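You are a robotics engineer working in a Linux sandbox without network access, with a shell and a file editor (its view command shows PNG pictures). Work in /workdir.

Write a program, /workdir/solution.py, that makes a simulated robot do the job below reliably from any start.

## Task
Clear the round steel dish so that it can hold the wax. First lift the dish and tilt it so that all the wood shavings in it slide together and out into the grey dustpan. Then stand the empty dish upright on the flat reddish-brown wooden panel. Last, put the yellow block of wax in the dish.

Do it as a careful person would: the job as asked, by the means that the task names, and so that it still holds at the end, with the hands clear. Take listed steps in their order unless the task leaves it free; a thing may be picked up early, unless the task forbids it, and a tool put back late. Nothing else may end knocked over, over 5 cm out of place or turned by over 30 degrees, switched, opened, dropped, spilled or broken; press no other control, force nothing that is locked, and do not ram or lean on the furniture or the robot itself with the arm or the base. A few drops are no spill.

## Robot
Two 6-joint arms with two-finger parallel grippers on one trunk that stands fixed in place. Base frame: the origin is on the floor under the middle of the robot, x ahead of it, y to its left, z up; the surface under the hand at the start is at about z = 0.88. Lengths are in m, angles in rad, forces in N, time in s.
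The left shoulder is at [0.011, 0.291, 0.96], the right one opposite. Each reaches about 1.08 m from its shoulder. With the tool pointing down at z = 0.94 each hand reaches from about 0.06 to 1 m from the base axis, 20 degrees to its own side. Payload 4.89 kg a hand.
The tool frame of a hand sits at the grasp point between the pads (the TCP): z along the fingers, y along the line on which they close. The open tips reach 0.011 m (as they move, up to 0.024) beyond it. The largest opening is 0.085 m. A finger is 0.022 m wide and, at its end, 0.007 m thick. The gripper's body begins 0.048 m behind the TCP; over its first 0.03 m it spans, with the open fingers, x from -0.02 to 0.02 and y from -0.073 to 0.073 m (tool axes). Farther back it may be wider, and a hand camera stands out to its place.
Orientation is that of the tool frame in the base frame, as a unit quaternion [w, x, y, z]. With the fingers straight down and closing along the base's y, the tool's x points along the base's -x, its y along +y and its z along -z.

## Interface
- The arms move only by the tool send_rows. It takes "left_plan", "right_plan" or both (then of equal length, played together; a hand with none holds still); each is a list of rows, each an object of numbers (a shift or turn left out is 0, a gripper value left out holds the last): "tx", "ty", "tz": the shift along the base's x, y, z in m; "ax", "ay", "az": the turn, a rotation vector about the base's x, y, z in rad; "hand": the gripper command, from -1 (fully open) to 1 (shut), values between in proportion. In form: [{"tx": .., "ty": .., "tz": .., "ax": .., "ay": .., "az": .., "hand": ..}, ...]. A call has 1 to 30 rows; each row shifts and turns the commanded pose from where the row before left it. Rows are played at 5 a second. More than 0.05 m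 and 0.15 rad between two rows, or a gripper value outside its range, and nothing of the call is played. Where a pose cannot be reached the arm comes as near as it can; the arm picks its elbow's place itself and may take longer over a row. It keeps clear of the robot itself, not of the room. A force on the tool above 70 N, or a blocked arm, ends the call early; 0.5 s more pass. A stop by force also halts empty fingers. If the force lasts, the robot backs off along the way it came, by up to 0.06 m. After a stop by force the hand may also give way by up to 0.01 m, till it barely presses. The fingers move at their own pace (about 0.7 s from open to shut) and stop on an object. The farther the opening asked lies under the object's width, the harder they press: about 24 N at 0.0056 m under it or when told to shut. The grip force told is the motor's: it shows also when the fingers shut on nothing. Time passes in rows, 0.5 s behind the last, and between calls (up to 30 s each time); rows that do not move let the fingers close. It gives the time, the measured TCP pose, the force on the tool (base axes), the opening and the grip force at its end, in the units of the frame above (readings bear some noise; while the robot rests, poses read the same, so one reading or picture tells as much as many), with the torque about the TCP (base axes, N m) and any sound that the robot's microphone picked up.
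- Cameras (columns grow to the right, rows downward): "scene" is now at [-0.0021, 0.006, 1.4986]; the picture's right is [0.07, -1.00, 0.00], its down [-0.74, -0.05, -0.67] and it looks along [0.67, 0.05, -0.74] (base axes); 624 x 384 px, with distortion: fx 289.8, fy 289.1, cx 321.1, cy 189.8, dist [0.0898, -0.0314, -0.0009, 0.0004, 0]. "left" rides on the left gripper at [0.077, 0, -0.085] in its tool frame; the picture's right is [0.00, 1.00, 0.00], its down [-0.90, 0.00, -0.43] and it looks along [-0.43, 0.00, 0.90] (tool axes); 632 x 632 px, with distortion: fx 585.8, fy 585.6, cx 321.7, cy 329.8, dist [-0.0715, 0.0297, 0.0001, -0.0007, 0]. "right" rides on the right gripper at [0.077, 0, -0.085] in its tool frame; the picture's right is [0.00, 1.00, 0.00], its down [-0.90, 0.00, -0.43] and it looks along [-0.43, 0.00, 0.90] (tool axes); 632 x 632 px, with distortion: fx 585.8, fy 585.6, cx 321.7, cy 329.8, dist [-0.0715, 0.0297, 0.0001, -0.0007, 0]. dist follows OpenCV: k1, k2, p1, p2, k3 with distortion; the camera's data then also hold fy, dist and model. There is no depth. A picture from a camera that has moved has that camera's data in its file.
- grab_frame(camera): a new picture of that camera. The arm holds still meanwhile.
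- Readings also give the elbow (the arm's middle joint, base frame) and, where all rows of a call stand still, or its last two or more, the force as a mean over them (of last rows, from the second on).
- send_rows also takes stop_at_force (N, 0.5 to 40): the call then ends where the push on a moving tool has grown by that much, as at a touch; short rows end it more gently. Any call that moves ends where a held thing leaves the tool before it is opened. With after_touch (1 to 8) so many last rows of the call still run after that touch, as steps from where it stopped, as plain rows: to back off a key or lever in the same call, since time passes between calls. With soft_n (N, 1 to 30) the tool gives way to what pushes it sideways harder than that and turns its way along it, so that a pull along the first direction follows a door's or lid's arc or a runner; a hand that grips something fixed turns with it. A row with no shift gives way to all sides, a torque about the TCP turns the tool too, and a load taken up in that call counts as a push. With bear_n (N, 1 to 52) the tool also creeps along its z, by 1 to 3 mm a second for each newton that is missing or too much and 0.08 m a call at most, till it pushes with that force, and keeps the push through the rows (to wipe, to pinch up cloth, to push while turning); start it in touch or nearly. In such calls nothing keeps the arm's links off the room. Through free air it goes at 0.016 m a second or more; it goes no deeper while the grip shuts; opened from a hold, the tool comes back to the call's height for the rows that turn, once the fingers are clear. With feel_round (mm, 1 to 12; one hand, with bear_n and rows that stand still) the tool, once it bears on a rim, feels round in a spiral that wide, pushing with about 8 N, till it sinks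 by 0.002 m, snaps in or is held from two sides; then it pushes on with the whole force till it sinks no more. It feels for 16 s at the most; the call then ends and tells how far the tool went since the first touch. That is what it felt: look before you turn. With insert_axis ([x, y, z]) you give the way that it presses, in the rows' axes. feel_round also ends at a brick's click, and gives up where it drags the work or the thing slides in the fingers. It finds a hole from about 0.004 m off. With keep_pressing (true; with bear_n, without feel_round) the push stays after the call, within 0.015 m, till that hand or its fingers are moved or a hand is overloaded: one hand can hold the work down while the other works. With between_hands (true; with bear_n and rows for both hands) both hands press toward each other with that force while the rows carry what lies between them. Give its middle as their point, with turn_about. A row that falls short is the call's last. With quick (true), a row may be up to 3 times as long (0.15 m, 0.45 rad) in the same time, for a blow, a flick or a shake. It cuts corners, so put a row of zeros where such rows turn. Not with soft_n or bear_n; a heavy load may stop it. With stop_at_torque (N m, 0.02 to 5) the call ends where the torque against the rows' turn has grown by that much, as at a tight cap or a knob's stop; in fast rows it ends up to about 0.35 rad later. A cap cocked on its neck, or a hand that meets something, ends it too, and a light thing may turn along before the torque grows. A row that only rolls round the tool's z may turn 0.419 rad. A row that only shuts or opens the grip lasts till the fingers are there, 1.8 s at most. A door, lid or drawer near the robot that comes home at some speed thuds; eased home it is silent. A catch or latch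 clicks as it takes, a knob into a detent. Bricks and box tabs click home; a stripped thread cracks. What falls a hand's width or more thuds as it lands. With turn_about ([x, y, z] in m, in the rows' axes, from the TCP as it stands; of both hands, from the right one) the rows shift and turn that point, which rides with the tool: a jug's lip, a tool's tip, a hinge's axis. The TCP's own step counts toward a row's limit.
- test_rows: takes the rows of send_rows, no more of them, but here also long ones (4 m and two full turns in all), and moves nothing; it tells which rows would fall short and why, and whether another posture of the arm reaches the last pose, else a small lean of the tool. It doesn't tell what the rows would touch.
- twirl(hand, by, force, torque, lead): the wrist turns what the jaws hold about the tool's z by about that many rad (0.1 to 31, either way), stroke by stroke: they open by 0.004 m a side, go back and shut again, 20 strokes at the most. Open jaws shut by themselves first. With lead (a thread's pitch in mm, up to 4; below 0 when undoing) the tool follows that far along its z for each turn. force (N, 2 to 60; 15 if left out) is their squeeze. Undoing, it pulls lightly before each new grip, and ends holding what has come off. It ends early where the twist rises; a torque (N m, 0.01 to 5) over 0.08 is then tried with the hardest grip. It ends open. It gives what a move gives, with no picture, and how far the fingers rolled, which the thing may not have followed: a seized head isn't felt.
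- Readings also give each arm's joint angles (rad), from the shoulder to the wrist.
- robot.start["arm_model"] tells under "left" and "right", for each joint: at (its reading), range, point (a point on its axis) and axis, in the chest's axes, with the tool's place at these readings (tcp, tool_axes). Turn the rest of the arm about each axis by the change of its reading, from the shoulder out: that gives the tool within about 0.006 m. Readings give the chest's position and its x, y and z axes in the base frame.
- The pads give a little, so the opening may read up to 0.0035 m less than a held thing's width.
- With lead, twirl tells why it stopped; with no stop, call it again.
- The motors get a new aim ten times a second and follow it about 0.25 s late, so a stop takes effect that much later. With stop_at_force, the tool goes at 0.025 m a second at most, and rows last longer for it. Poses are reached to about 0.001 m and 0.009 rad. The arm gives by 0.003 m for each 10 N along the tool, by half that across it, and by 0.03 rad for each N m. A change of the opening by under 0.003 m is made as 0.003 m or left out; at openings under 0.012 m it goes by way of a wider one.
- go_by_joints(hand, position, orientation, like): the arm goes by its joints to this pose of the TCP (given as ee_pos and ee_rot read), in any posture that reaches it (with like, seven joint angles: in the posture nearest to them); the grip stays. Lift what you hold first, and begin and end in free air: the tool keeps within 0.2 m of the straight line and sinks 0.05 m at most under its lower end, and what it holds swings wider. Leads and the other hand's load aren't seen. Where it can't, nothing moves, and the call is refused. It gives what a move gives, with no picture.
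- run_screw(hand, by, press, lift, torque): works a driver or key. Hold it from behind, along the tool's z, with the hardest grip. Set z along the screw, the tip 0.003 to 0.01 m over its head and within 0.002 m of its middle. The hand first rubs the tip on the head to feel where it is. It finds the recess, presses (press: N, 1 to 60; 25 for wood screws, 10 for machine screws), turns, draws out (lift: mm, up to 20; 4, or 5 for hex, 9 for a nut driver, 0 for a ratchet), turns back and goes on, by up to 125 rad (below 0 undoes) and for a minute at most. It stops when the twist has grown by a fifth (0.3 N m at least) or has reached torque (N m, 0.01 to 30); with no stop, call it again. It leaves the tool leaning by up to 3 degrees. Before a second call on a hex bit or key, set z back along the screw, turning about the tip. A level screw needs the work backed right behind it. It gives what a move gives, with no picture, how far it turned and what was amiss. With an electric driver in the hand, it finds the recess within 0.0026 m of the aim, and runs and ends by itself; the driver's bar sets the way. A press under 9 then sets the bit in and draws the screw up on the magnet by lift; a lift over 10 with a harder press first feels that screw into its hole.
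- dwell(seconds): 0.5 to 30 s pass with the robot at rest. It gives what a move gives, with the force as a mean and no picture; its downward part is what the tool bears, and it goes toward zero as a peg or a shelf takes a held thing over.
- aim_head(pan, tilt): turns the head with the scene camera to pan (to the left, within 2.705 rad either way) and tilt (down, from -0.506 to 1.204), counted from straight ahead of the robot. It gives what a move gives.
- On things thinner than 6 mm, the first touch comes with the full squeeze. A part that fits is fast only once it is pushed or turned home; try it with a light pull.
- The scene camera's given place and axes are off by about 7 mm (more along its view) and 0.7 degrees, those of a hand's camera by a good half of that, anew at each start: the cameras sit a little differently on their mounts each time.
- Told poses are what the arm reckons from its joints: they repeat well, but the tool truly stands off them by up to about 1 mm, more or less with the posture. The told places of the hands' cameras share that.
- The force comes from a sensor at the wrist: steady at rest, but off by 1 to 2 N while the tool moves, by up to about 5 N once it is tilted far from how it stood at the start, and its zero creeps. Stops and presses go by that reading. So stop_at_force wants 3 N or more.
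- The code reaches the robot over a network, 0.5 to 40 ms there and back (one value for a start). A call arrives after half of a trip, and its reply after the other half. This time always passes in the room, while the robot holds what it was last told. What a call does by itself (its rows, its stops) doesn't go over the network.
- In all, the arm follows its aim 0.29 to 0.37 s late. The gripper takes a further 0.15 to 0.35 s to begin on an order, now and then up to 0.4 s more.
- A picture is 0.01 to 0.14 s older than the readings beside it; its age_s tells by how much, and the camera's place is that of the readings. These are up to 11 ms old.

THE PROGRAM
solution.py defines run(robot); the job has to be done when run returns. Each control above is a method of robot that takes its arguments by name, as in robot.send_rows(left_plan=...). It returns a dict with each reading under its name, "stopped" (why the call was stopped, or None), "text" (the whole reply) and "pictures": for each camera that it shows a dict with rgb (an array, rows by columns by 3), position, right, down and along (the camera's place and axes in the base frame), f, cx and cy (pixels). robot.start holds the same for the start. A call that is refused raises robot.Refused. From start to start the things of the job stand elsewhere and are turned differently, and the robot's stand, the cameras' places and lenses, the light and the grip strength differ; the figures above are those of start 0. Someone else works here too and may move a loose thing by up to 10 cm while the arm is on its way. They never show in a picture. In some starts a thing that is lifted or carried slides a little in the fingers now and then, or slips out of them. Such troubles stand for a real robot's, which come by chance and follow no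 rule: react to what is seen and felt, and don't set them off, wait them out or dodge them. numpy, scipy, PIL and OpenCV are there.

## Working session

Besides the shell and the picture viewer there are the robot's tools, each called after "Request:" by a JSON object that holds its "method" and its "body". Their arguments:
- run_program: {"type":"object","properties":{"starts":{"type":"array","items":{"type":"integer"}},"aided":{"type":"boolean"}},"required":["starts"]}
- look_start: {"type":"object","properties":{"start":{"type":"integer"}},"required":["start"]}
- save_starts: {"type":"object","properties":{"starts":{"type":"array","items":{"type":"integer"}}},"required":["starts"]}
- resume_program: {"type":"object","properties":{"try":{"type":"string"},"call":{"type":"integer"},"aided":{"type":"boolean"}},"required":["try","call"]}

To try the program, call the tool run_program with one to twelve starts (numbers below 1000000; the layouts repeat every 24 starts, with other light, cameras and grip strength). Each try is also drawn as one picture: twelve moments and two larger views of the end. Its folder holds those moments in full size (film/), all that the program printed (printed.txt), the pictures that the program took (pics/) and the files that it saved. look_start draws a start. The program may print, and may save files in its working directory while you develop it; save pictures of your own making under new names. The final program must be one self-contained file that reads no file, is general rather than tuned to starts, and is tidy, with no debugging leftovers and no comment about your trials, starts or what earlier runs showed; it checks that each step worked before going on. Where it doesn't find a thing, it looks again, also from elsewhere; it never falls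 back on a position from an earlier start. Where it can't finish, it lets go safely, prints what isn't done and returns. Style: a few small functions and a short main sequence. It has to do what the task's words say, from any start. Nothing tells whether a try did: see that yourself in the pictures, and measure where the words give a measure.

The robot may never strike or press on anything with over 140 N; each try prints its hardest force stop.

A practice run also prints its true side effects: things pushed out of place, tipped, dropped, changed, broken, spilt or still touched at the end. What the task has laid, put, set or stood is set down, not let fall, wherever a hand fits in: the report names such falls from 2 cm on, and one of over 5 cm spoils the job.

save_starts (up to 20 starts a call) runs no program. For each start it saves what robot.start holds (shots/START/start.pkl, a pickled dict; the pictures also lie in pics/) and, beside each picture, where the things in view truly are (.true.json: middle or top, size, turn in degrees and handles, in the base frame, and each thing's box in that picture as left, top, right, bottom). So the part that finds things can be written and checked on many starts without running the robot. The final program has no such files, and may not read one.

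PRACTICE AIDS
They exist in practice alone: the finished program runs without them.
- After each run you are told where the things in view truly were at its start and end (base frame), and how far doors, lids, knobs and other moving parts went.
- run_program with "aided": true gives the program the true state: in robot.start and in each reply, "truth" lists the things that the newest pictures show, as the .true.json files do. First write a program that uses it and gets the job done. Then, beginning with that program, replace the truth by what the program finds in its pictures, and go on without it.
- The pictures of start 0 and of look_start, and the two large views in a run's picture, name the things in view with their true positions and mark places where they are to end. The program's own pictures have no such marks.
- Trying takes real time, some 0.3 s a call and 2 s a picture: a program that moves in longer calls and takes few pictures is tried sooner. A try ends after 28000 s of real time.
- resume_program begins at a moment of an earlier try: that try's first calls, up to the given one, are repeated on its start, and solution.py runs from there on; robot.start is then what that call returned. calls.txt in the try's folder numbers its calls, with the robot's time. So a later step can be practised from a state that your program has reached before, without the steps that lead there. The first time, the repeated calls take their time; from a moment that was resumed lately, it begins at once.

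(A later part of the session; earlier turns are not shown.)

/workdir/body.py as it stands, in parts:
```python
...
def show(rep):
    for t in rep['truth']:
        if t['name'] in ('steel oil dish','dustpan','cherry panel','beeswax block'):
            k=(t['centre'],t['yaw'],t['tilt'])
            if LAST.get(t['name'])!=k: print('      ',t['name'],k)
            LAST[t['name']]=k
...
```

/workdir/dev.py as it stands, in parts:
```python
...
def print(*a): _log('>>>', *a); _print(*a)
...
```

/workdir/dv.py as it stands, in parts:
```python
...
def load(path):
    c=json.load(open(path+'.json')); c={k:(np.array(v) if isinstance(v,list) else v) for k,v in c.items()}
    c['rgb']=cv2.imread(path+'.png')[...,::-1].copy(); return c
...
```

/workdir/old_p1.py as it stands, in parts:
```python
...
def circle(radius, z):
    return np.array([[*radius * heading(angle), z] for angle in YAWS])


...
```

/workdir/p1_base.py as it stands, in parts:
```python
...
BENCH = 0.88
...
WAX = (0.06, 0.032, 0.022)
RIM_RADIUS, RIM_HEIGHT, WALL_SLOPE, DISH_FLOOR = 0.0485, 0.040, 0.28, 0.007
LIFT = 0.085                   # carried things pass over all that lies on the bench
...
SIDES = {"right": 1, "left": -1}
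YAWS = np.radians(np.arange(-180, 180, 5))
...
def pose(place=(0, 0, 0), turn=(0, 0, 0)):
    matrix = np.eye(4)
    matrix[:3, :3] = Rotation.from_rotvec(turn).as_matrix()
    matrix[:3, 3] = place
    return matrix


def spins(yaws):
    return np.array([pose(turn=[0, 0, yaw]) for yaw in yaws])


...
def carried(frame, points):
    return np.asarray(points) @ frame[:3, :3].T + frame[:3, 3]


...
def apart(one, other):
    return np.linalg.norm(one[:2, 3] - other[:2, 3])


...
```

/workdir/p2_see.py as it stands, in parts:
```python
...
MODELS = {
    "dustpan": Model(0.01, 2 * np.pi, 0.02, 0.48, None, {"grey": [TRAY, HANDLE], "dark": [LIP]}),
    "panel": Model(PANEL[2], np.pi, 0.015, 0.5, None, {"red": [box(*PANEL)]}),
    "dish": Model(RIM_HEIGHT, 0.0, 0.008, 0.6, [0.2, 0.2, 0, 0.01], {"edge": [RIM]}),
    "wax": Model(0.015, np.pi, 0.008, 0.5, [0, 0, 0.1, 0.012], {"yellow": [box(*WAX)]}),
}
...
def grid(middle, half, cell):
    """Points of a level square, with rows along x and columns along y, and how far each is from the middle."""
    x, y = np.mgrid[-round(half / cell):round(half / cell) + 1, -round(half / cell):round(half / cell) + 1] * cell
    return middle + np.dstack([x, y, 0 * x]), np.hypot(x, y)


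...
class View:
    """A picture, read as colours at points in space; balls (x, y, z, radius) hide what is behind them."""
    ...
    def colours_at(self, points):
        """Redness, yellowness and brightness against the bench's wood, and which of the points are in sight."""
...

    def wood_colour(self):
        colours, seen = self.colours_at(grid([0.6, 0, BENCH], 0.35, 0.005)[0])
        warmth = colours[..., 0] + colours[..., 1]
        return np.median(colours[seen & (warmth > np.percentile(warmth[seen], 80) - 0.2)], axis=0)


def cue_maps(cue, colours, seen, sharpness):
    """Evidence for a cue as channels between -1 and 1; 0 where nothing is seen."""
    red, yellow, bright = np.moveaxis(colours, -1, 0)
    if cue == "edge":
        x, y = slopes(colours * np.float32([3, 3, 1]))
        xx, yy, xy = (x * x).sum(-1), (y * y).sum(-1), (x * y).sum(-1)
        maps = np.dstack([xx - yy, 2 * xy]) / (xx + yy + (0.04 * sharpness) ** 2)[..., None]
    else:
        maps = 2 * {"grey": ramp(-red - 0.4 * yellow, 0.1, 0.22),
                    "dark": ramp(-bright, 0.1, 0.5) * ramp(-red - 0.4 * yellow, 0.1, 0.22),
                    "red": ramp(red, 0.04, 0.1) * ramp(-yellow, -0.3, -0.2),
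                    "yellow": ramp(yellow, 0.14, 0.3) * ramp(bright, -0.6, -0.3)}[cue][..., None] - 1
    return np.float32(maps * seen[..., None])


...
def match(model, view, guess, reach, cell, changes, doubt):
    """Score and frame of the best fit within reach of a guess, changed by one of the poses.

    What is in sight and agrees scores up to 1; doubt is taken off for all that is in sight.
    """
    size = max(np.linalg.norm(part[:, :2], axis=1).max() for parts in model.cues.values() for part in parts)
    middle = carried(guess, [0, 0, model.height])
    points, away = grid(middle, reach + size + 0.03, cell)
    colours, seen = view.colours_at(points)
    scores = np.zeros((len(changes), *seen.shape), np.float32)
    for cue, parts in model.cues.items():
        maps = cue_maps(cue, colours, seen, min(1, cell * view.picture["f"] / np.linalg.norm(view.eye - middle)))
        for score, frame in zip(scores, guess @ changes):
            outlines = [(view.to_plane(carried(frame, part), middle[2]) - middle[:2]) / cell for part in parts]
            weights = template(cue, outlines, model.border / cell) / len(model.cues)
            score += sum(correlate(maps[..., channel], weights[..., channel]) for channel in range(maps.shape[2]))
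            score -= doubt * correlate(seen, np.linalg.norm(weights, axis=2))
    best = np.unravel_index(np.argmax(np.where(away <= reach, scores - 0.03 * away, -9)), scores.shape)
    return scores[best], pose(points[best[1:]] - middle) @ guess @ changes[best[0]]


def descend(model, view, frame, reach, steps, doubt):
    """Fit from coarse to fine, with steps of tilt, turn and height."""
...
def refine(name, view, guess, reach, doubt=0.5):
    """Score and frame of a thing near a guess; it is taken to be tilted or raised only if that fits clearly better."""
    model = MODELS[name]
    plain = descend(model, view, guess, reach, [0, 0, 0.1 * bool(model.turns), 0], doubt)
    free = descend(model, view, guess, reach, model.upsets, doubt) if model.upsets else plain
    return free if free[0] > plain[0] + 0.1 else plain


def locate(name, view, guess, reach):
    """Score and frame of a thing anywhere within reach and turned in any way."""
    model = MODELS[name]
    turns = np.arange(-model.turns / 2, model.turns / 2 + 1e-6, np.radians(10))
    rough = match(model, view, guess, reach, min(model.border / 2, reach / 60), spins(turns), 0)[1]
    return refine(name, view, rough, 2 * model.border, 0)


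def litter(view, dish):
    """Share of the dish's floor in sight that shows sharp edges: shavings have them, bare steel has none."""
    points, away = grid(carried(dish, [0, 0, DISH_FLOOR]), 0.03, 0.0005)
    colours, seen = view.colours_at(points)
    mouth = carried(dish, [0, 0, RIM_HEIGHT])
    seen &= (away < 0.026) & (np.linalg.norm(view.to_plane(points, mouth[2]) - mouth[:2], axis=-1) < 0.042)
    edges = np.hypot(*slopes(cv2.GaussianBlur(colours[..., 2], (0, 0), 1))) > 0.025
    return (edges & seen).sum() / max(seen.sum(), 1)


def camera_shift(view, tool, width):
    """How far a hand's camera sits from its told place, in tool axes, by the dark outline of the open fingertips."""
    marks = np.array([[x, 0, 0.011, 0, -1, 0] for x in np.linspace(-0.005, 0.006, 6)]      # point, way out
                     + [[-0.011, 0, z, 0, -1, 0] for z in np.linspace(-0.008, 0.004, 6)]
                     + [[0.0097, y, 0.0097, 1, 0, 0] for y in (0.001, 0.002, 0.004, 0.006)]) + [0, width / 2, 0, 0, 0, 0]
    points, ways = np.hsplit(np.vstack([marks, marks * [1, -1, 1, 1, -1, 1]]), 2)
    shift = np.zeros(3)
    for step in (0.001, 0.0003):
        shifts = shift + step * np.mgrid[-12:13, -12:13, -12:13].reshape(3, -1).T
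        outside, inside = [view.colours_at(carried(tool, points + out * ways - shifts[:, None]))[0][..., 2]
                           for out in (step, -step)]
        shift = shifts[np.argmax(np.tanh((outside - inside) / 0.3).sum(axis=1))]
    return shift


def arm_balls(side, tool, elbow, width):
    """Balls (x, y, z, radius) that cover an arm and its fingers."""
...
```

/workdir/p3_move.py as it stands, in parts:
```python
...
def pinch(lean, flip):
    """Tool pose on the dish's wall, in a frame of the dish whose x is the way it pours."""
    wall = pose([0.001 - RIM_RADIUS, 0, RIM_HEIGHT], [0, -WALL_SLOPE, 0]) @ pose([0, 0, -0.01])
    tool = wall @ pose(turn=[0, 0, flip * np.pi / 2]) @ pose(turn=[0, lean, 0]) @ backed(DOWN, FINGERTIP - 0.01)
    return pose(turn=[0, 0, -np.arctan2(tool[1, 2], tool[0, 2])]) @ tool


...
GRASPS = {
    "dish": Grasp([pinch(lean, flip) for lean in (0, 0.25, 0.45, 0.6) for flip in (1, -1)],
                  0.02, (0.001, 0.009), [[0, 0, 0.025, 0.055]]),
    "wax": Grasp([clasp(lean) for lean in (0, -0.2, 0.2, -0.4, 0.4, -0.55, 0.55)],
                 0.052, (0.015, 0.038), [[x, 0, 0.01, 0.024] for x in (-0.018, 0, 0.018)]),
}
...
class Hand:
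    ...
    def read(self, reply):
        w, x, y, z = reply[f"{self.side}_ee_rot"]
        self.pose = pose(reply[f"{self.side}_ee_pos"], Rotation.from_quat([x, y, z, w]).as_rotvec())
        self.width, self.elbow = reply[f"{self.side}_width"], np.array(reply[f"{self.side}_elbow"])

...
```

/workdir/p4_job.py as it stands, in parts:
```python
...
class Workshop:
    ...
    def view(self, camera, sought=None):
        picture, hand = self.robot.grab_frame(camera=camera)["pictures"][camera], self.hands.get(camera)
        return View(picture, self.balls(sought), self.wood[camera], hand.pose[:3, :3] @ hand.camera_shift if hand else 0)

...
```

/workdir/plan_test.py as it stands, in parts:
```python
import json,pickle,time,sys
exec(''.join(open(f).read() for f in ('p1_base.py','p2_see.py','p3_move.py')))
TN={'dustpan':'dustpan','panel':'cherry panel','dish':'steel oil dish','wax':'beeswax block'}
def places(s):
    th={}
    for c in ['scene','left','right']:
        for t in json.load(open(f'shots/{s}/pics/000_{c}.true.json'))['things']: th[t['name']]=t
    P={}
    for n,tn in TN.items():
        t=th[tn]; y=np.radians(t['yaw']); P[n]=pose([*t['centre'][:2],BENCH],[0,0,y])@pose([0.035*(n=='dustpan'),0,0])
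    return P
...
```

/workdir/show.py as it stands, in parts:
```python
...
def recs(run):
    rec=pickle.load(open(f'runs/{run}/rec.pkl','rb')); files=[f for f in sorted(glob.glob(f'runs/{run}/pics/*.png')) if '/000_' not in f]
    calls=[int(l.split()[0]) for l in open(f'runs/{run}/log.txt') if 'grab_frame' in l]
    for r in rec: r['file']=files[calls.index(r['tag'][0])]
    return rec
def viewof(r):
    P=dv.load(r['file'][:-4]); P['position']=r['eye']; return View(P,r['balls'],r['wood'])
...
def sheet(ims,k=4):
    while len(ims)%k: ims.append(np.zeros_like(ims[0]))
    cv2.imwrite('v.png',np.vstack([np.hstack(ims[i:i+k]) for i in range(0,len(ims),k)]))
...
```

```bash
cd /workdir; sed -i 's/= 0.0485, 0.040/= 0.0495, 0.040/' p1_base.py; sed -i 's/pose(\[0.001 - RIM_RADIUS/pose([0.002 - RIM_RADIUS/' p3_move.py; python t9.py wax 66; python t9.py panel 60 | cut -c1-90; python t9.py dustpan 17 | cut -c1-90
```

```text
start25 48 d0.25 g  -5   1   0 y 0 t 0 | 0.42   1  -2   0 y 0 t 0 >0.42   1  -2   0 y 0 t 0 | 0.25  >0.41   0  -4   2 y 1 t 0 0s
start25 50 d0.17 g   1  -2   0 y 0 t 0 | 0.39   0  -2   0 y-1 t 0 >0.39   0  -2   0 y-1 t 0 | 0.11  >0.37  -1  -5   2 y 1 t 0 0s
start25 57 d0.25 g  -5   1   0 y 0 t 0 | 0.42   1  -1   0 y 0 t 0 >0.42   1  -1   0 y 0 t 0 | 0.26  >0.40   0  -4   2 y 1 t 0 0s
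start25 59 d0.17 g   1  -2   0 y 0 t 0 | 0.39   1  -0   0 y 0 t 0 >0.39   1  -0   0 y 0 t 0 | 0.11  >0.36   0  -3   2 y 0 t 0 0s
start25 62 d0.14 g   1   2   0 y 0 t 0 | 0.19   0   2   0 y 3 t 0 >0.19   0   2   0 y 3 t 0 | 0.10  >0.17   5  -2   2 y-13 t 0 0s

start27 32 d0.25 g  -3   9   0 y-3 t 0 | 0.41   1   0   0 y-0 t 0 >0.41   1   0   0 y-0 t 0 | 0.24  >0.39   0   0   2 y-2 t 0 0s
start27 34 d0.17 g   0  -0   0 y-1 t 0 | 0.40  -2  -0   0 y-1 t 0 >0.40  -2  -0   0 y-1 t 0 | 0.09  >0.36  -4  -0   2 y-1 t 0 0s
start27 37 d0.14 g  -2  -0   0 y 0 t 0 | 0.14   1  -6   0 y-11 t 0 >0.14   1  -6   0 y-11 t 0 | 0.07  >0.13   2   3   2 y 9 t 0 0s
start27 46 d0.25 g  -0  -1   0 y-10 t 0 | 0.29   3  -0   0 y 0 t 0 >0.37  15  -0 -21 y 0 t 0 | 0.15  >0.38  14  -0 -19 y 0 t 0 0s
start28 32 d0.25 g   8   5   0 y-3 t 0 | 0.42  -1  -2   0 y-0 t 0 >0.42  -1  -2   0 y-0 t 0 | 0.26  >0.41   0   1   2 y-0 t 0 0s
start28 34 d0.17 g  -1  -1   0 y-1 t 0 | 0.40   0   1   0 y 0 t 0 >0.40   0   1   0 y 0 t 0 | 0.12  >0.38   0   3   2 y-1 t 0 0s
start28 37 d0.14 g   0   1   0 y 0 t 0 | 0.19  -3  -2   0 y-7 t 0 >0.19  -3  -2   0 y-7 t 0 | 0.04  >0.18  -4  -0   2 y-10 t 0 0s
start28 46 d0.25 g  -1  -1   0 y-85 t 0 | -0.12  16  -8   0 y89 t 0 >-0.07  22 -26 -24 y-89 t 0 | -0.11  >-0.11  -7  20  41 y86 t 0 0s
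start29 51 d0.24 g -16   4   0 y 3 t 0 | 0.43  -1  -2   0 y 2 t 0 >0.43  -1  -2   0 y 2 t 0 | 0.26  >0.41   0   0   2 y 2 t 0 0s
start29 53 d0.16 g  -1  -1   0 y 1 t 0 | 0.39  -1  -1   0 y 1 t 0 >0.39  -1  -1   0 y 1 t 0 | 0.11  >0.37   0   1   2 y-0 t 0 0s
start29 56 d0.13 g  -1  -1   0 y 0 t 0 | 0.19   0   1   0 y 1 t 0 >0.19   0   1   0 y 1 t 0 | 0.09  >0.17  -1   4   2 y-3 t 0 0s
start29 65 d0.24 g  -1  -3   0 y-65 t 0 | -0.04   0  -2   0 y-45 t 0 >-0.02  -1 -10 -21 y-45 t 0 | -0.06  >-0.02  -1 -11 -22 y-45 t 0 0s
start30 62 d0.23 g  -6   1   0 y-4 t 0 | 0.45  -1  -2   0 y-1 t 0 >0.45  -1  -2   0 y-1 t 0 | 0.29  >0.43  -1  -1   2 y 0 t 0 0s
start30 64 d0.16 g -60   4   0 y 1 t 0 | -0.05 -82  47   0 y11 t 0 >0.08 -15  -6  24 y 4 t 0 | 0.10  >0.11 -15  -6  23 y-2 t 0 1s
start31 33 d0.24 g  20   1   0 y-3 t 0 | 0.42   1   0   0 y-0 t 0 >0.42   1   0   0 y-0 t 0 | 0.25  >0.41  -0  -1   2 y-0 t 0 0s
start31 35 d0.16 g   2   1   0 y-1 t 0 | 0.40   1   1   0 y-1 t 0 >0.40   1   1   0 y-1 t 0 | 0.11  >0.38  -1  -1   2 y-2 t 0 0s
start31 38 d0.13 g   1   1   0 y-1 t 0 | 0.18   2   1   0 y-4 t 0 >0.18   2   1   0 y-4 t 0 | 0.04  >0.16  -3   4   2 y 9 t 0 0s
start31 47 d0.24 g   2   0   0 y85 t 0 | -0.11  14   1   0 y88 t 0 >-0.07  10  -3 -24 y-89 t 0 | -0.13  >-0.12 -25  -5  50 y-88 t 0 0s

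start33 32 d0.24 g   5   6   0 y-1 t 0 | 0.37  -1   0   0 y-1 t 0 >0.37  -1   0   0 y-1 t 0 | 0.20  >0.35  -1   0   2 y-1 t 0 0s
start33 34 d0.16 g  27  55   0 y 6 t 0 | -0.08  20   8   0 y 9 t 0 >-0.08  20   8   0 y 9 t 0 | 0.06  >-0.06  20   7   2 y-3 t 0 0s
start33 41 d0.24 g   5   6   0 y 0 t 0 | 0.37   1   1   0 y 0 t 0 >0.37   1   1   0 y 0 t 0 | 0.20  >0.35  -3   0   2 y 0 t 0 0s
start33 43 d0.16 g  -2   0   0 y 0 t 0 | 0.29  -1   0   0 y-1 t 0 >0.29  -1   0   0 y-1 t 0 | 0.02  >0.25  -1   0   2 y-1 t 0 0s
start33 46 d0.13 g   0   0   0 y 0 t 0 | 0.01   9   9   0 y20 t 0 >0.01   9   9   0 y20 t 0 | 0.03  >0.03  27  40  20 y-17 t 0 1s
start33 53 d0.24 g   5   6   0 y 0 t 0 | 0.36   1   1   0 y 0 t 0 >0.36   1   1   0 y 0 t 0 | 0.20  >0.35  -3   0   2 y 0 t 0 0s
start33 55 d0.16 g  -2   0   0 y 0 t 0 | 0.30  -2   0   0 y 0 t 0 >0.30  -2   0   0 y 0 t 0 | 0.02  >0.27  -1   0   2 y 0 t 0 0s
start33 58 d0.13 g  -2  -1   0 y 0 t 0 | 0.01   8   8   0 y20 t 0 >0.01   8   8   0 y20 t 0 | 0.03  >0.03  25  39  20 y-17 t 0 0s
start33 65 d0.24 g   5   5   0 y 0 t 0 | 0.37   0   0   0 y 0 t 0 >0.37   0   0   0 y 0 t 0 | 0.21  >0.36   0   0   2 y-1 t 0 0s

start35 32 d0.26 g  -5  12   0 y-1 t 0 | 0.40   0  -1   0 y 0 t 0 >0.40   0  -1   0 y 0 t 0 | 0.23  >0.39   0   4   2 y 2 t 0 0s
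start35 34 d0.18 g   0   0   0 y 1 t 0 | 0.38   0  -2   0 y 1 t 0 >0.38   0  -2   0 y 1 t 0 | 0.06  >0.35   0   6   2 y 2 t 0 0s
start35 37 d0.15 g   0  -2   0 y 0 t 0 | 0.22   0  -3   0 y 0 t 0 >0.22   0  -3   0 y 0 t 0 | 0.03  >0.19  -1  -1   2 y-3 t 0 0s
start35 46 d0.26 g  -0   1   0 y 0 t 0 | 0.24   1   0   0 y-1 t 0 >0.30  17 -20 -24 y 0 t 0 | 0.07  >0.31  10 -11 -13 y 0 t 0 0s

start25 38 d0.24 g -11   1  -9 y 2 t 0 | 0.20  -1   1  -9 y-1 t 0 >0.20  -1   1  -9 y-1 t 
start25 43 d0.30 g  -1   1  -9 y 0 t 0 | 0.12  -1  -1  -9 y 0 t 0 >0.12  -1  -1  -9 y 0 t 

start27 22 d0.25 g  -5   9  -9 y 0 t 0 | 0.17  -1   0  -9 y-1 t 0 >0.17  -1   0  -9 y-1 t 
start27 27 d0.29 g  -3   2  -9 y-2 t 0 | 0.05   1   0  -9 y-1 t 0 >0.05   1   0  -9 y-1 t 
start28 22 d0.26 g   4   9  -9 y 0 t 0 | 0.18  -0  -2  -9 y 0 t 0 >0.18  -0  -2  -9 y 0 t 
start28 27 d0.30 g  -0  -0  -9 y 0 t 0 | 0.08  -2  -0  -9 y 0 t 0 >0.08  -2  -0  -9 y 0 t 
start29 41 d0.24 g -26  -1  -9 y 0 t 0 | 0.20   0  -1  -9 y 0 t 0 >0.20   0  -1  -9 y 0 t 
start29 46 d0.28 g  -2  -3  -9 y 0 t 0 | 0.04   0  -1  -9 y 0 t 0 >0.04   0  -1  -9 y 0 t 
start30 52 d0.23 g -11   4  -9 y 1 t 0 | 0.18   0   1  -9 y-0 t 0 >0.18   0   1  -9 y-0 t 
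start30 57 d0.28 g   0   2  -9 y-1 t 0 | 0.00   0   1  -9 y 0 t 0 >0.00   0   1  -9 y 0 t 
start31 23 d0.24 g  16  -2  -9 y 0 t 0 | 0.21   1  -2  -9 y 0 t 0 >0.21   1  -2  -9 y 0 t 
start31 28 d0.28 g   1  -2  -9 y 0 t 0 | 0.05   1  -2  -9 y 0 t 0 >0.05   1  -2  -9 y 0 t 

start33 22 d0.23 g  -5   6  -9 y 0 t 0 | 0.18  -1   2  -9 y-1 t 0 >0.18  -1   2  -9 y-1 t 
start33 27 d0.28 g  -1   4  -9 y 2 t 0 | 0.06   1   2  -9 y-1 t 0 >0.06   1   2  -9 y-1 t 

start35 22 d0.25 g -12  13  -9 y 2 t 0 | 0.23   1   3  -9 y 1 t 0 >0.23   1   3  -9 y 1 t 
start35 27 d0.30 g   1   3  -9 y 0 t 0 | 0.10   1   3  -9 y 0 t 0 >0.10   1   3  -9 y 0 t 

start25 14 d0.26 g  -5  -4 -32 y-0 t 0 | 0.07   0   1 -32 y-0 t 0 >0.07   0   1 -32 y-0 t 
start26 14 d0.26 g -11   6 -32 y 1 t 0 | 0.03  24   6 -32 y 1 t 0 >0.03  24   6 -32 y 1 t 
start27 14 d0.26 g  -6   6 -32 y-0 t 0 | 0.14   2  -1 -32 y-0 t 0 >0.14   2  -1 -32 y-0 t 
start28 14 d0.27 g   6   1 -32 y-0 t 0 | 0.21  -1  -1 -32 y-0 t 0 >0.21  -1  -1 -32 y-0 t 
start29 14 d0.26 g  -8  -2 -32 y-0 t 0 | 0.05   4  -2 -32 y 3 t 0 >0.05   4  -2 -32 y 3 t 
start30 14 d0.25 g  -9   2 -32 y 1 t 0 | 0.04   1  37 -32 y 1 t 0 >0.04   1  37 -32 y 1 t 
start31 15 d0.26 g  13  -6 -32 y-1 t 0 | 0.09  -2   2 -32 y 0 t 0 >0.09  -2   2 -32 y 0 t 
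start32 14 d0.26 g  -7  -0 -32 y-0 t 0 | 0.10   1   2 -32 y-0 t 0 >0.10   1   2 -32 y-0 t 
start33 14 d0.26 g   6   1 -32 y 1 t 0 | 0.15   3   1 -32 y-0 t 0 >0.15   3   1 -32 y-0 t 
start34 14 d0.27 g  -7 -12 -32 y-1 t 0 | 0.04   3   1 -32 y-1 t 0 >0.04   3   1 -32 y-1 t 
start35 14 d0.27 g   0  13 -32 y 0 t 0 | 0.16   0   1 -32 y 0 t 0 >0.16   0   1 -32 y 0 t 
start42 15 d0.27 g  26  -6 -32 y 2 t 0 | 0.08  -4  -3 -32 y-1 t 0 >0.08  -4  -3 -32 y-1 t 
```

```bash
cd /workdir; python - <<'E'
s=open('p2_see.py').read()
a=s.index('def locate('); b=s.index('def litter(')
new='''def locate(name, view, guess, reach):
    """Score and frame of a thing anywhere within reach and turned in any way."""
    model = MODELS[name]
    if model.turns:
        guess = match(model, view, guess, reach, model.border / 2, spins(YAWS[YAWS < model.turns - np.pi][::2]), 0)[1]
    return refine(name, view, guess, 2 * model.border if model.turns else reach, 0)


'''
s=s[:a]+new+s[b:]
open('p2_see.py','w').write(s)
E
cat > t12.py <<'E'
import pickle,sys,time,json
from plan_test import *
from multiprocessing import Pool
def balls(st):
    b=[]
    for side in SIDES:
        w,x,y,z=st[side+'_ee_rot']; b+=arm_balls(side,pose(st[side+'_ee_pos'],Rotation.from_quat([x,y,z,w]).as_rotvec()),np.array(st[side+'_elbow']),st[side+'_width'])
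    return b
def job(s):
    st=pickle.load(open(f'shots/{s}/start.pkl','rb')); P=places(s); B=balls(st); name=sys.argv[1]; M=MODELS[name]; line=f'{s:2d}'; t0=time.time()
    for cam in ('scene','right','left'):
        pic=st['pictures'][cam]; w=View(pic,B).wood_colour(); g=pose([0.62,0,BENCH])
        line+=f' | {cam[0]}'
        for hide in (0,1):
            v=View(pic,B+[[*carried(P[name],[0,0,0.02]),0.075 if name in GRASPS else 0.2]]*hide,w)
            if name=='dish':
                for steps in ([0,0,0,0],M.upsets):
                    sc,f=descend(M,v,g,0.65,steps,0); line+=f" {sc:.2f}" + ('' if hide else f"({1000*apart(f,P[name]):3.0f},t{np.degrees(np.arccos(min(1,f[2,2]))):2.0f})")
            else:
                sc,f=locate(name,v,g,0.65); line+=f" {sc:.2f}" + ('' if hide else f"({1000*apart(f,P[name]):3.0f},z{1000*(f[2,3]-BENCH):2.0f})")
    return line+f' {time.time()-t0:.0f}s'
with Pool(2) as p:
    for l in p.imap(job,range(24)): print(l,flush=True)
E
time python t12.py dish
```

```text
 0 | s 0.60( 48,t 0) 0.88( 32,t 6) 0.46 0.79 | r 0.85( 10,t 0) 0.93(  9,t 0) 0.26 0.20 | l 0.22(454,t 0) 0.36(476,t26) 0.22 0.36 23s
 1 | s 0.80(  3,t 0) 0.91(  3,t 6) 0.47 0.49 | r 0.91(  5,t 0) 0.93(  3,t 3) 0.29 0.33 | l 0.37(659,t 0) 0.49(678,t36) 0.37 0.49 21s
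 2 | s 0.76( 15,t 0) 0.85( 16,t 6) 0.45 0.68 | r 0.59(  8,t 0) 0.39( 47,t24) 0.23 0.29 | l 0.36(599,t 0) 0.46(468,t32) 0.36 0.46 22s
 3 | s 0.77( 11,t 0) 0.89( 13,t 6) 0.44 0.77 | r 0.79(  6,t 0) 0.85(  8,t 3) 0.25 0.18 | l 0.24(431,t 0) 0.42(464,t26) 0.24 0.42 21s
 4 | s 0.74( 22,t 0) 0.88( 24,t 6) 0.46 0.73 | r 0.76(  3,t 0) 0.77( 12,t 0) 0.35 0.53 | l 0.35(632,t 0) 0.48(493,t30) 0.35 0.48 23s
 5 | s 0.84( 20,t 0) 0.89( 18,t 6) 0.43 0.44 | r 0.54(  6,t 0) 0.55(  5,t 3) 0.25 0.27 | l 0.67(  4,t 0) 0.68( 11,t 0) 0.30 0.45 21s
 6 | s 0.89(  3,t 0) 0.93(  5,t 3) 0.50 0.31 | r 0.26(318,t 0) 0.48(310,t25) 0.26 0.48 | l 0.94(  5,t 0) 0.95(  2,t 0) 0.28 0.26 22s
 7 | s 0.74( 11,t 0) 0.84( 23,t 6) 0.42 0.68 | r 0.87(  7,t 0) 0.90(  7,t 3) 0.24 0.36 | l 0.28(711,t 0) 0.50(739,t39) 0.28 0.50 23s
 8 | s 0.67( 43,t 0) 0.88( 37,t 6) 0.44 0.76 | r 0.92(  7,t 0) 0.92( 10,t 0) 0.29 0.49 | l 0.24(552,t 0) 0.47(766,t42) 0.24 0.47 23s
 9 | s 0.76(  8,t 0) 0.87(  9,t 6) 0.47 0.69 | r 0.89(  4,t 0) 0.91(  5,t 0) 0.25 0.30 | l 0.24(499,t 0) 0.48(514,t27) 0.24 0.48 22s
10 | s 0.46(868,t 0) 0.55(597,t25) 0.46 0.55 | r 0.28( 64,t 0) 0.32( 68,t 6) 0.30 0.28 | l 0.33(760,t 0) 0.45(603,t29) 0.33 0.45 19s
11 | s 0.78( 13,t 0) 0.86( 14,t 6) 0.42 0.74 | r 0.53(  5,t 0) 0.37( 53,t15) 0.27 0.39 | l 0.25(522,t 0) 0.50(563,t37) 0.25 0.50 21s
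12 | s 0.81(  6,t 0) 0.88(  8,t 6) 0.45 0.70 | r 0.91( 10,t 0) 0.92( 19,t 0) 0.31 0.35 | l 0.26(363,t 0) 0.48(396,t26) 0.26 0.48 20s
13 | s 0.80( 13,t 0) 0.86( 12,t 4) 0.43 0.63 | r 0.55(  8,t 0) 0.41( 53,t12) 0.23 0.24 | l 0.28(681,t 0) 0.48(537,t29) 0.28 0.48 20s
14 | s 0.88( 15,t 0) 0.89( 14,t 4) 0.42 0.72 | r 0.93(  3,t 0) 0.93(  3,t 0) 0.20 0.33 | l 0.27(376,t 0) 0.47(394,t34) 0.27 0.47 20s
15 | s 0.79(  1,t 0) 0.89(  1,t 6) 0.46 0.69 | r 0.93(  0,t 0) 0.93(  5,t 0) 0.18 0.28 | l 0.40(584,t 0) 0.44(420,t29) 0.40 0.44 21s
16 | s 0.84( 16,t 0) 0.88( 30,t 4) 0.38 0.69 | r 0.92(  8,t 0) 0.92(  8,t 0) 0.31 0.25 | l 0.39(655,t 0) 0.46(486,t29) 0.39 0.46 20s
17 | s 0.74( 19,t 0) 0.86( 18,t 6) 0.48 0.60 | r 0.67(  3,t 0) 0.68( 12,t 0) 0.31 0.45 | l 0.32(673,t 0) 0.46(530,t26) 0.32 0.46 21s
18 | s 0.80(  9,t 0) 0.89( 12,t 6) 0.46 0.77 | r 0.92(  2,t 0) 0.93(  7,t 0) 0.20 0.42 | l 0.20(416,t 0) 0.38(433,t26) 0.20 0.38 20s
19 | s 0.79(  9,t 0) 0.86(  8,t 6) 0.41 0.74 | r 0.34( 61,t 0) 0.43( 71,t12) 0.35 0.45 | l 0.25(500,t 0) 0.49(539,t29) 0.25 0.49 22s
20 | s 0.79(  3,t 0) 0.86(  4,t 6) 0.49 0.65 | r 0.33(459,t 0) 0.29(480,t29) 0.33 0.29 | l 0.38( 17,t 0) 0.50(378,t39) 0.24 0.50 22s
21 | s 0.85(  9,t 0) 0.89( 24,t 3) 0.42 0.53 | r 0.92(  4,t 0) 0.93( 10,t 0) 0.27 0.36 | l 0.37(654,t 0) 0.47(677,t40) 0.37 0.47 23s
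22 | s 0.77(  7,t 0) 0.83( 25,t 4) 0.41 0.68 | r 0.82(  9,t 0) 0.83(  6,t 0) 0.24 0.62 | l 0.33(706,t 0) 0.46(559,t29) 0.33 0.46 23s
23 | s 0.83(  4,t 0) 0.87( 17,t 3) 0.43 0.66 | r 0.86(  7,t 0) 0.92( 10,t 3) 0.25 0.38 | l 0.31(614,t 0) 0.46(444,t26) 0.31 0.46 22s
real	4m21.323s
user	7m54.259s
sys	0m18.897s
```

```bash
cd /workdir; python - <<'E'
s=open('p2_see.py').read()
s=s.replace('''    def wood_colour(self):''','''    def pixel_size(self, point):
        return np.linalg.norm(self.eye - point) / self.picture["f"]

    def wood_colour(self):''')
s=s.replace('min(1, cell * view.picture["f"] / np.linalg.norm(view.eye - middle))','min(1, cell / view.pixel_size(middle))')
s=s.replace('''    free = descend(model, view, guess, reach, model.upsets, doubt) if model.upsets else plain
    return free''','''    if not model.upsets or view.pixel_size(guess[:3, 3]) > 0.002:
        return plain
    free = descend(model, view, guess, reach, model.upsets, doubt)
    return free''')
s=s.replace('''def camera_shift(''','''def free_spot(view):
    """The widest patch of bare bench where both hands reach."""
    points, away = grid([0.58, 0, BENCH], 0.3, 0.004)
    colours, seen = view.colours_at(points)
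    bare = seen & (abs(colours) < [0.05, 0.1, 0.25]).all(axis=-1)
    room = 0.004 * cv2.distanceTransform(cv2.medianBlur(np.uint8(bare), 7), cv2.DIST_L2, 5)
    return pose(points[np.unravel_index(np.argmax(np.where(away < 0.2, room - 0.05 * away, -1)), room.shape)])


def camera_shift(''')
open('p2_see.py','w').write(s)
E
cat > t13.py <<'E'
import pickle,sys,time,json
from plan_test import *
def balls(st):
    b=[]
    for side in SIDES:
        w,x,y,z=st[side+'_ee_rot']; b+=arm_balls(side,pose(st[side+'_ee_pos'],Rotation.from_quat([x,y,z,w]).as_rotvec()),np.array(st[side+'_elbow']),st[side+'_width'])
    return b
import show
ims=[]
for run in ['008_start%d'%s for s in (25,26,27,28,29,30,31,32,33,34,35,42)]+['007_start24']:
    try: r=[r for r in show.recs(run) if r['tag'][1]=='scene'][0]
    except Exception as e: continue
    v=show.viewof(r)
    points, away = grid([0.58, 0, BENCH], 0.3, 0.002)
    c,seen=v.colours_at(points); c2=c+v.wood
    g=c2[...,2]; rgb=np.exp(np.dstack([g-c2[...,1],g,g+c2[...,0]]))
    im=np.uint8(np.clip(rgb*1.3,0,255)).copy()
    bare = seen & (abs(c) < [0.05, 0.1, 0.25]).all(axis=-1)
    im2=im.copy(); im2[~bare]=im2[~bare]*0.4+np.array([120,0,0])
    p=free_spot(v); u=np.int32((p[:2,3]-[0.28,-0.3])/0.002)[::-1]
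    for i in (im,im2): cv2.circle(i,tuple(u),25,(0,255,0),1)
    ims.append(np.hstack([im[::-1,::-1],im2[::-1,::-1]]))
show.sheet(ims[:12],3)
E
python t13.py
```

```text
(no output)
```

View /workdir/v.png

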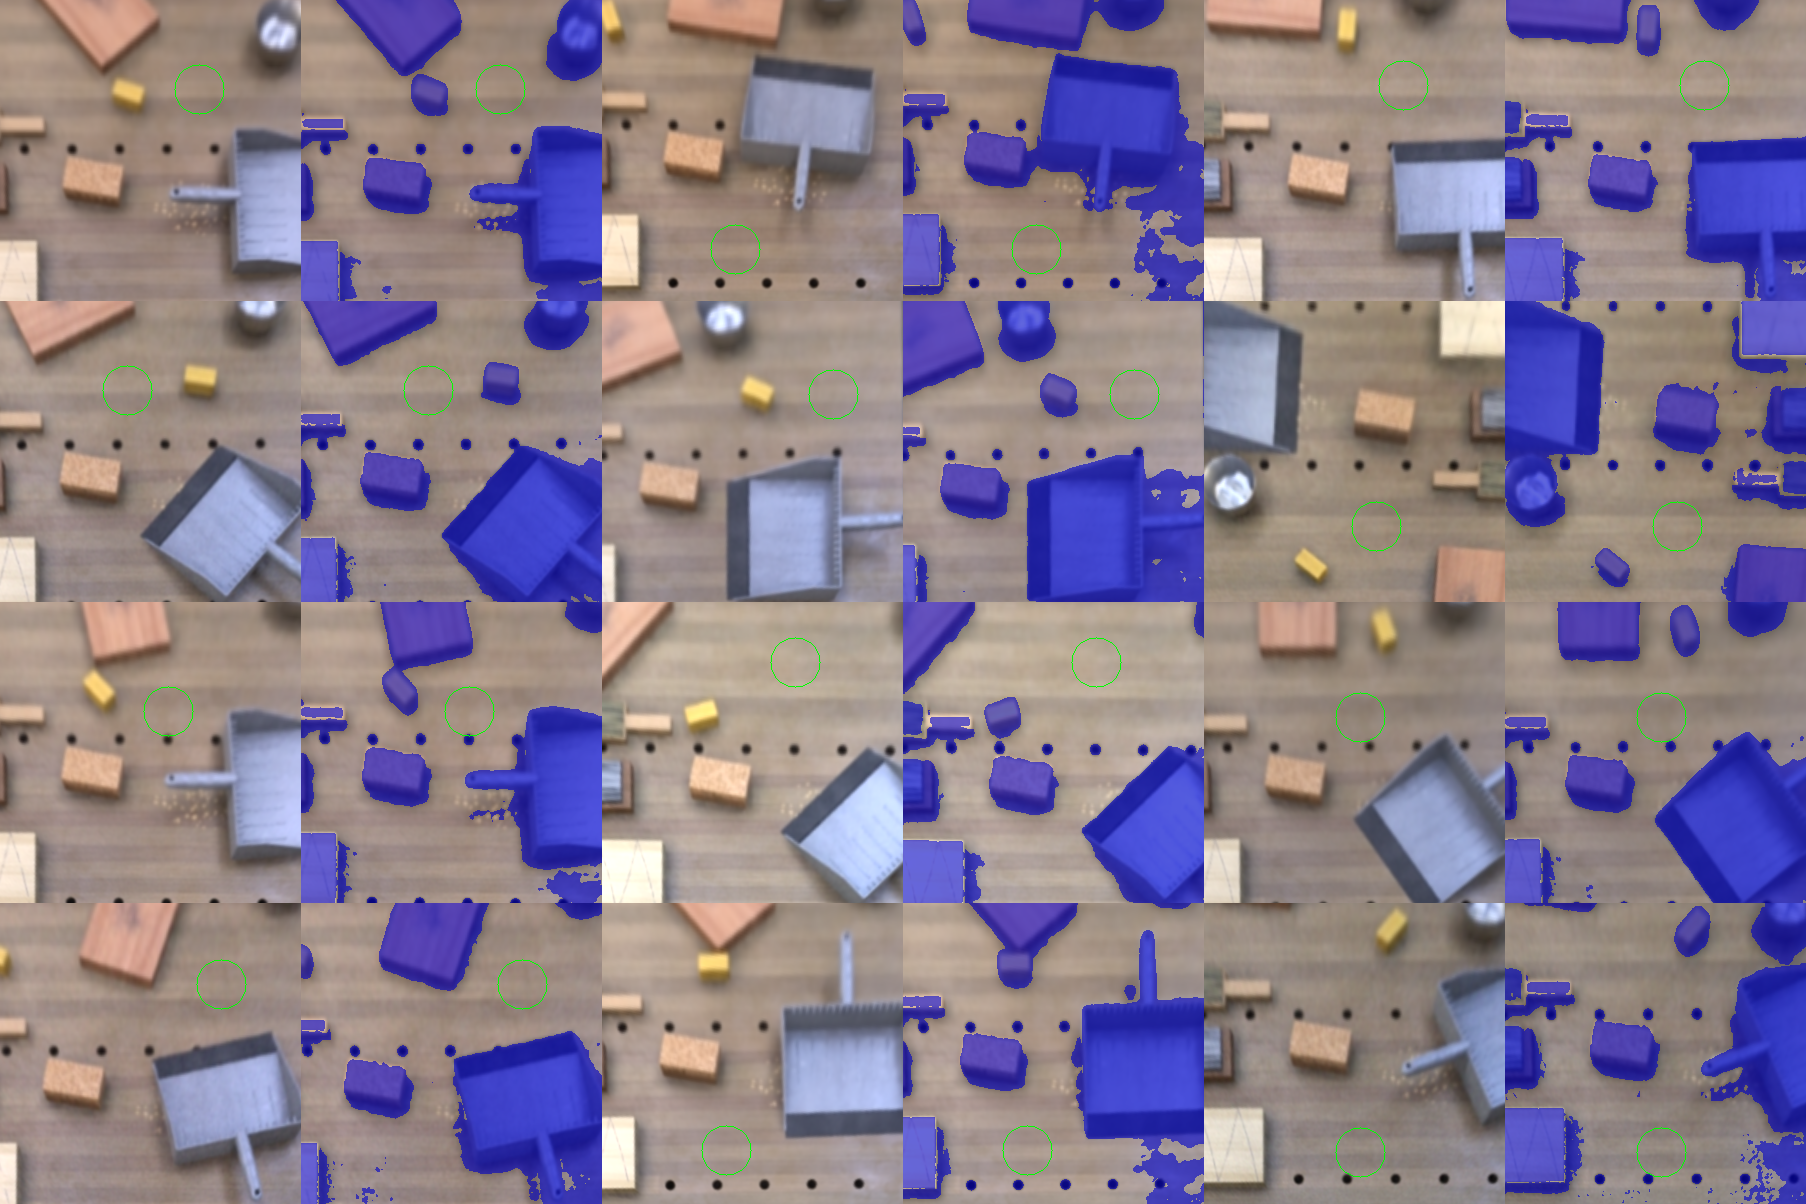

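```bash
cd /workdir; sed -i 's/ramp(bright, -0.6, -0.3)/ramp(bright, -1.1, -0.7)/' p2_see.py; time python t12.py wax; python t9.py wax 66 | grep -E 'start33|d0.1[34]' | cut -c1-80
```

```text
 0 | s 0.88( 17,z 0) 0.29 | r 0.18(623,z 0) 0.18 | l 0.90(  4,z 0) 0.18 3s
 1 | s 0.86(  3,z 0) 0.27 | r 0.18(453,z 0) 0.18 | l 0.94(  9,z 0) 0.18 3s
 2 | s 0.85( 12,z 0) 0.27 | r 0.18(669,z 0) 0.18 | l 0.92(  1,z 0) 0.20 3s
 3 | s 0.84(  9,z 0) 0.28 | r 0.20(129,z 0) 0.20 | l 0.92(  8,z 0) 0.19 3s
 4 | s 0.85( 17,z 0) 0.37 | r 0.91(  2,z 0) 0.19 | l 0.32( 23,z 0) 0.19 3s
 5 | s 0.87( 14,z 0) 0.42 | r 0.83(  4,z 0) 0.20 | l 0.38(  2,z 0) 0.19 3s
 6 | s 0.89(  5,z 0) 0.28 | r 0.20(469,z 0) 0.20 | l 0.90(  5,z 0) 0.18 3s
 7 | s 0.88(  8,z 0) 0.26 | r 0.19(104,z 0) 0.19 | l 0.93(  9,z 0) 0.19 3s
 8 | s 0.89( 23,z 0) 0.28 | r 0.20(617,z 0) 0.20 | l 0.91(  5,z 0) 0.19 3s
 9 | s 0.83( 10,z 0) 0.33 | r 0.90(  6,z 0) 0.18 | l 0.90(  9,z 0) 0.19 3s
10 | s 0.88( 27,z 0) 0.34 | r 0.19(695,z 0) 0.19 | l 0.79(  4,z 0) 0.18 3s
11 | s 0.78( 15,z 0) 0.26 | r 0.18(526,z 0) 0.18 | l 0.89(  9,z 0) 0.20 3s
12 | s 0.80(  4,z 0) 0.47 | r 0.18(578,z 0) 0.18 | l 0.91(  9,z 0) 0.19 3s
13 | s 0.86(  6,z 0) 0.27 | r 0.18(634,z 0) 0.18 | l 0.91(  4,z 0) 0.19 3s
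14 | s 0.83( 21,z 0) 0.27 | r 0.19(156,z 0) 0.19 | l 0.94(  4,z 0) 0.20 3s
15 | s 0.87(  2,z 0) 0.27 | r 0.69(  0,z 0) 0.19 | l 0.75(  2,z 0) 0.16 3s
16 | s 0.85( 19,z 0) 0.26 | r 0.18(596,z 0) 0.18 | l 0.90(  5,z 0) 0.19 3s
17 | s 0.85( 20,z 0) 0.46 | r 0.19(587,z 0) 0.19 | l 0.90(  7,z 0) 0.18 3s
18 | s 0.86(  9,z 0) 0.27 | r 0.86(  4,z 0) 0.18 | l 0.75(  2,z 0) 0.18 3s
19 | s 0.87( 10,z 0) 0.29 | r 0.21( 35,z 0) 0.19 | l 0.90(  1,z 0) 0.19 3s
20 | s 0.82(  5,z 0) 0.30 | r 0.89(  8,z 0) 0.18 | l 0.19(530,z 0) 0.19 3s
21 | s 0.84(  7,z 0) 0.26 | r 0.18(450,z 0) 0.18 | l 0.93( 10,z 0) 0.18 3s
22 | s 0.89(  9,z 0) 0.30 | r 0.33(  5,z 0) 0.17 | l 0.91(  3,z 0) 0.19 3s
23 | s 0.89(  6,z 0) 0.39 | r 0.18(445,z 0) 0.18 | l 0.90( 12,z 0) 0.19 3s
start25 62 d0.14 g   1   2   0 y 0 t 0 | 0.22   1   1   0 y-1 t 0 >0.22   1   1 
start27 37 d0.14 g  -2  -0   0 y 0 t 0 | 0.22  -2  -1   0 y-4 t 0 >0.22  -2  -1 
start28 37 d0.14 g   0   1   0 y 0 t 0 | 0.22   0   1   0 y-3 t 0 >0.22   0   1 
start29 56 d0.13 g  -1  -1   0 y 0 t 0 | 0.22   0   1   0 y 1 t 0 >0.22   0   1 
start31 38 d0.13 g   1   1   0 y-1 t 0 | 0.24  -0   1   0 y-1 t 0 >0.24  -0   1 
start33 32 d0.24 g   5   6   0 y-1 t 0 | 0.43  -1   0   0 y-1 t 0 >0.43  -1   0 
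start33 34 d0.16 g  27  55   0 y 6 t 0 | -0.04  20   7   0 y 3 t 0 >-0.04  20   
start33 41 d0.24 g   5   6   0 y 0 t 0 | 0.43  -2   0   0 y 0 t 0 >0.43  -2   0 
start33 43 d0.16 g  -2   0   0 y 0 t 0 | 0.40  -1   0   0 y-1 t 0 >0.40  -1   0 
start33 46 d0.13 g   0   0   0 y 0 t 0 | 0.21   1   1   0 y 0 t 0 >0.21   1   1 
start33 53 d0.24 g   5   6   0 y 0 t 0 | 0.43   0   1   0 y 0 t 0 >0.43   0   1 
start33 55 d0.16 g  -2   0   0 y 0 t 0 | 0.41  -2   0   0 y 0 t 0 >0.41  -2   0 
start33 58 d0.13 g  -2  -1   0 y 0 t 0 | 0.21   1  -1   0 y-3 t 0 >0.21   1  -1 
start33 65 d0.24 g   5   5   0 y 0 t 0 | 0.43  -1   0   0 y-1 t 0 >0.43  -1   0 
real	0m34.268s
user	1m6.467s
sys	0m0.951s
```

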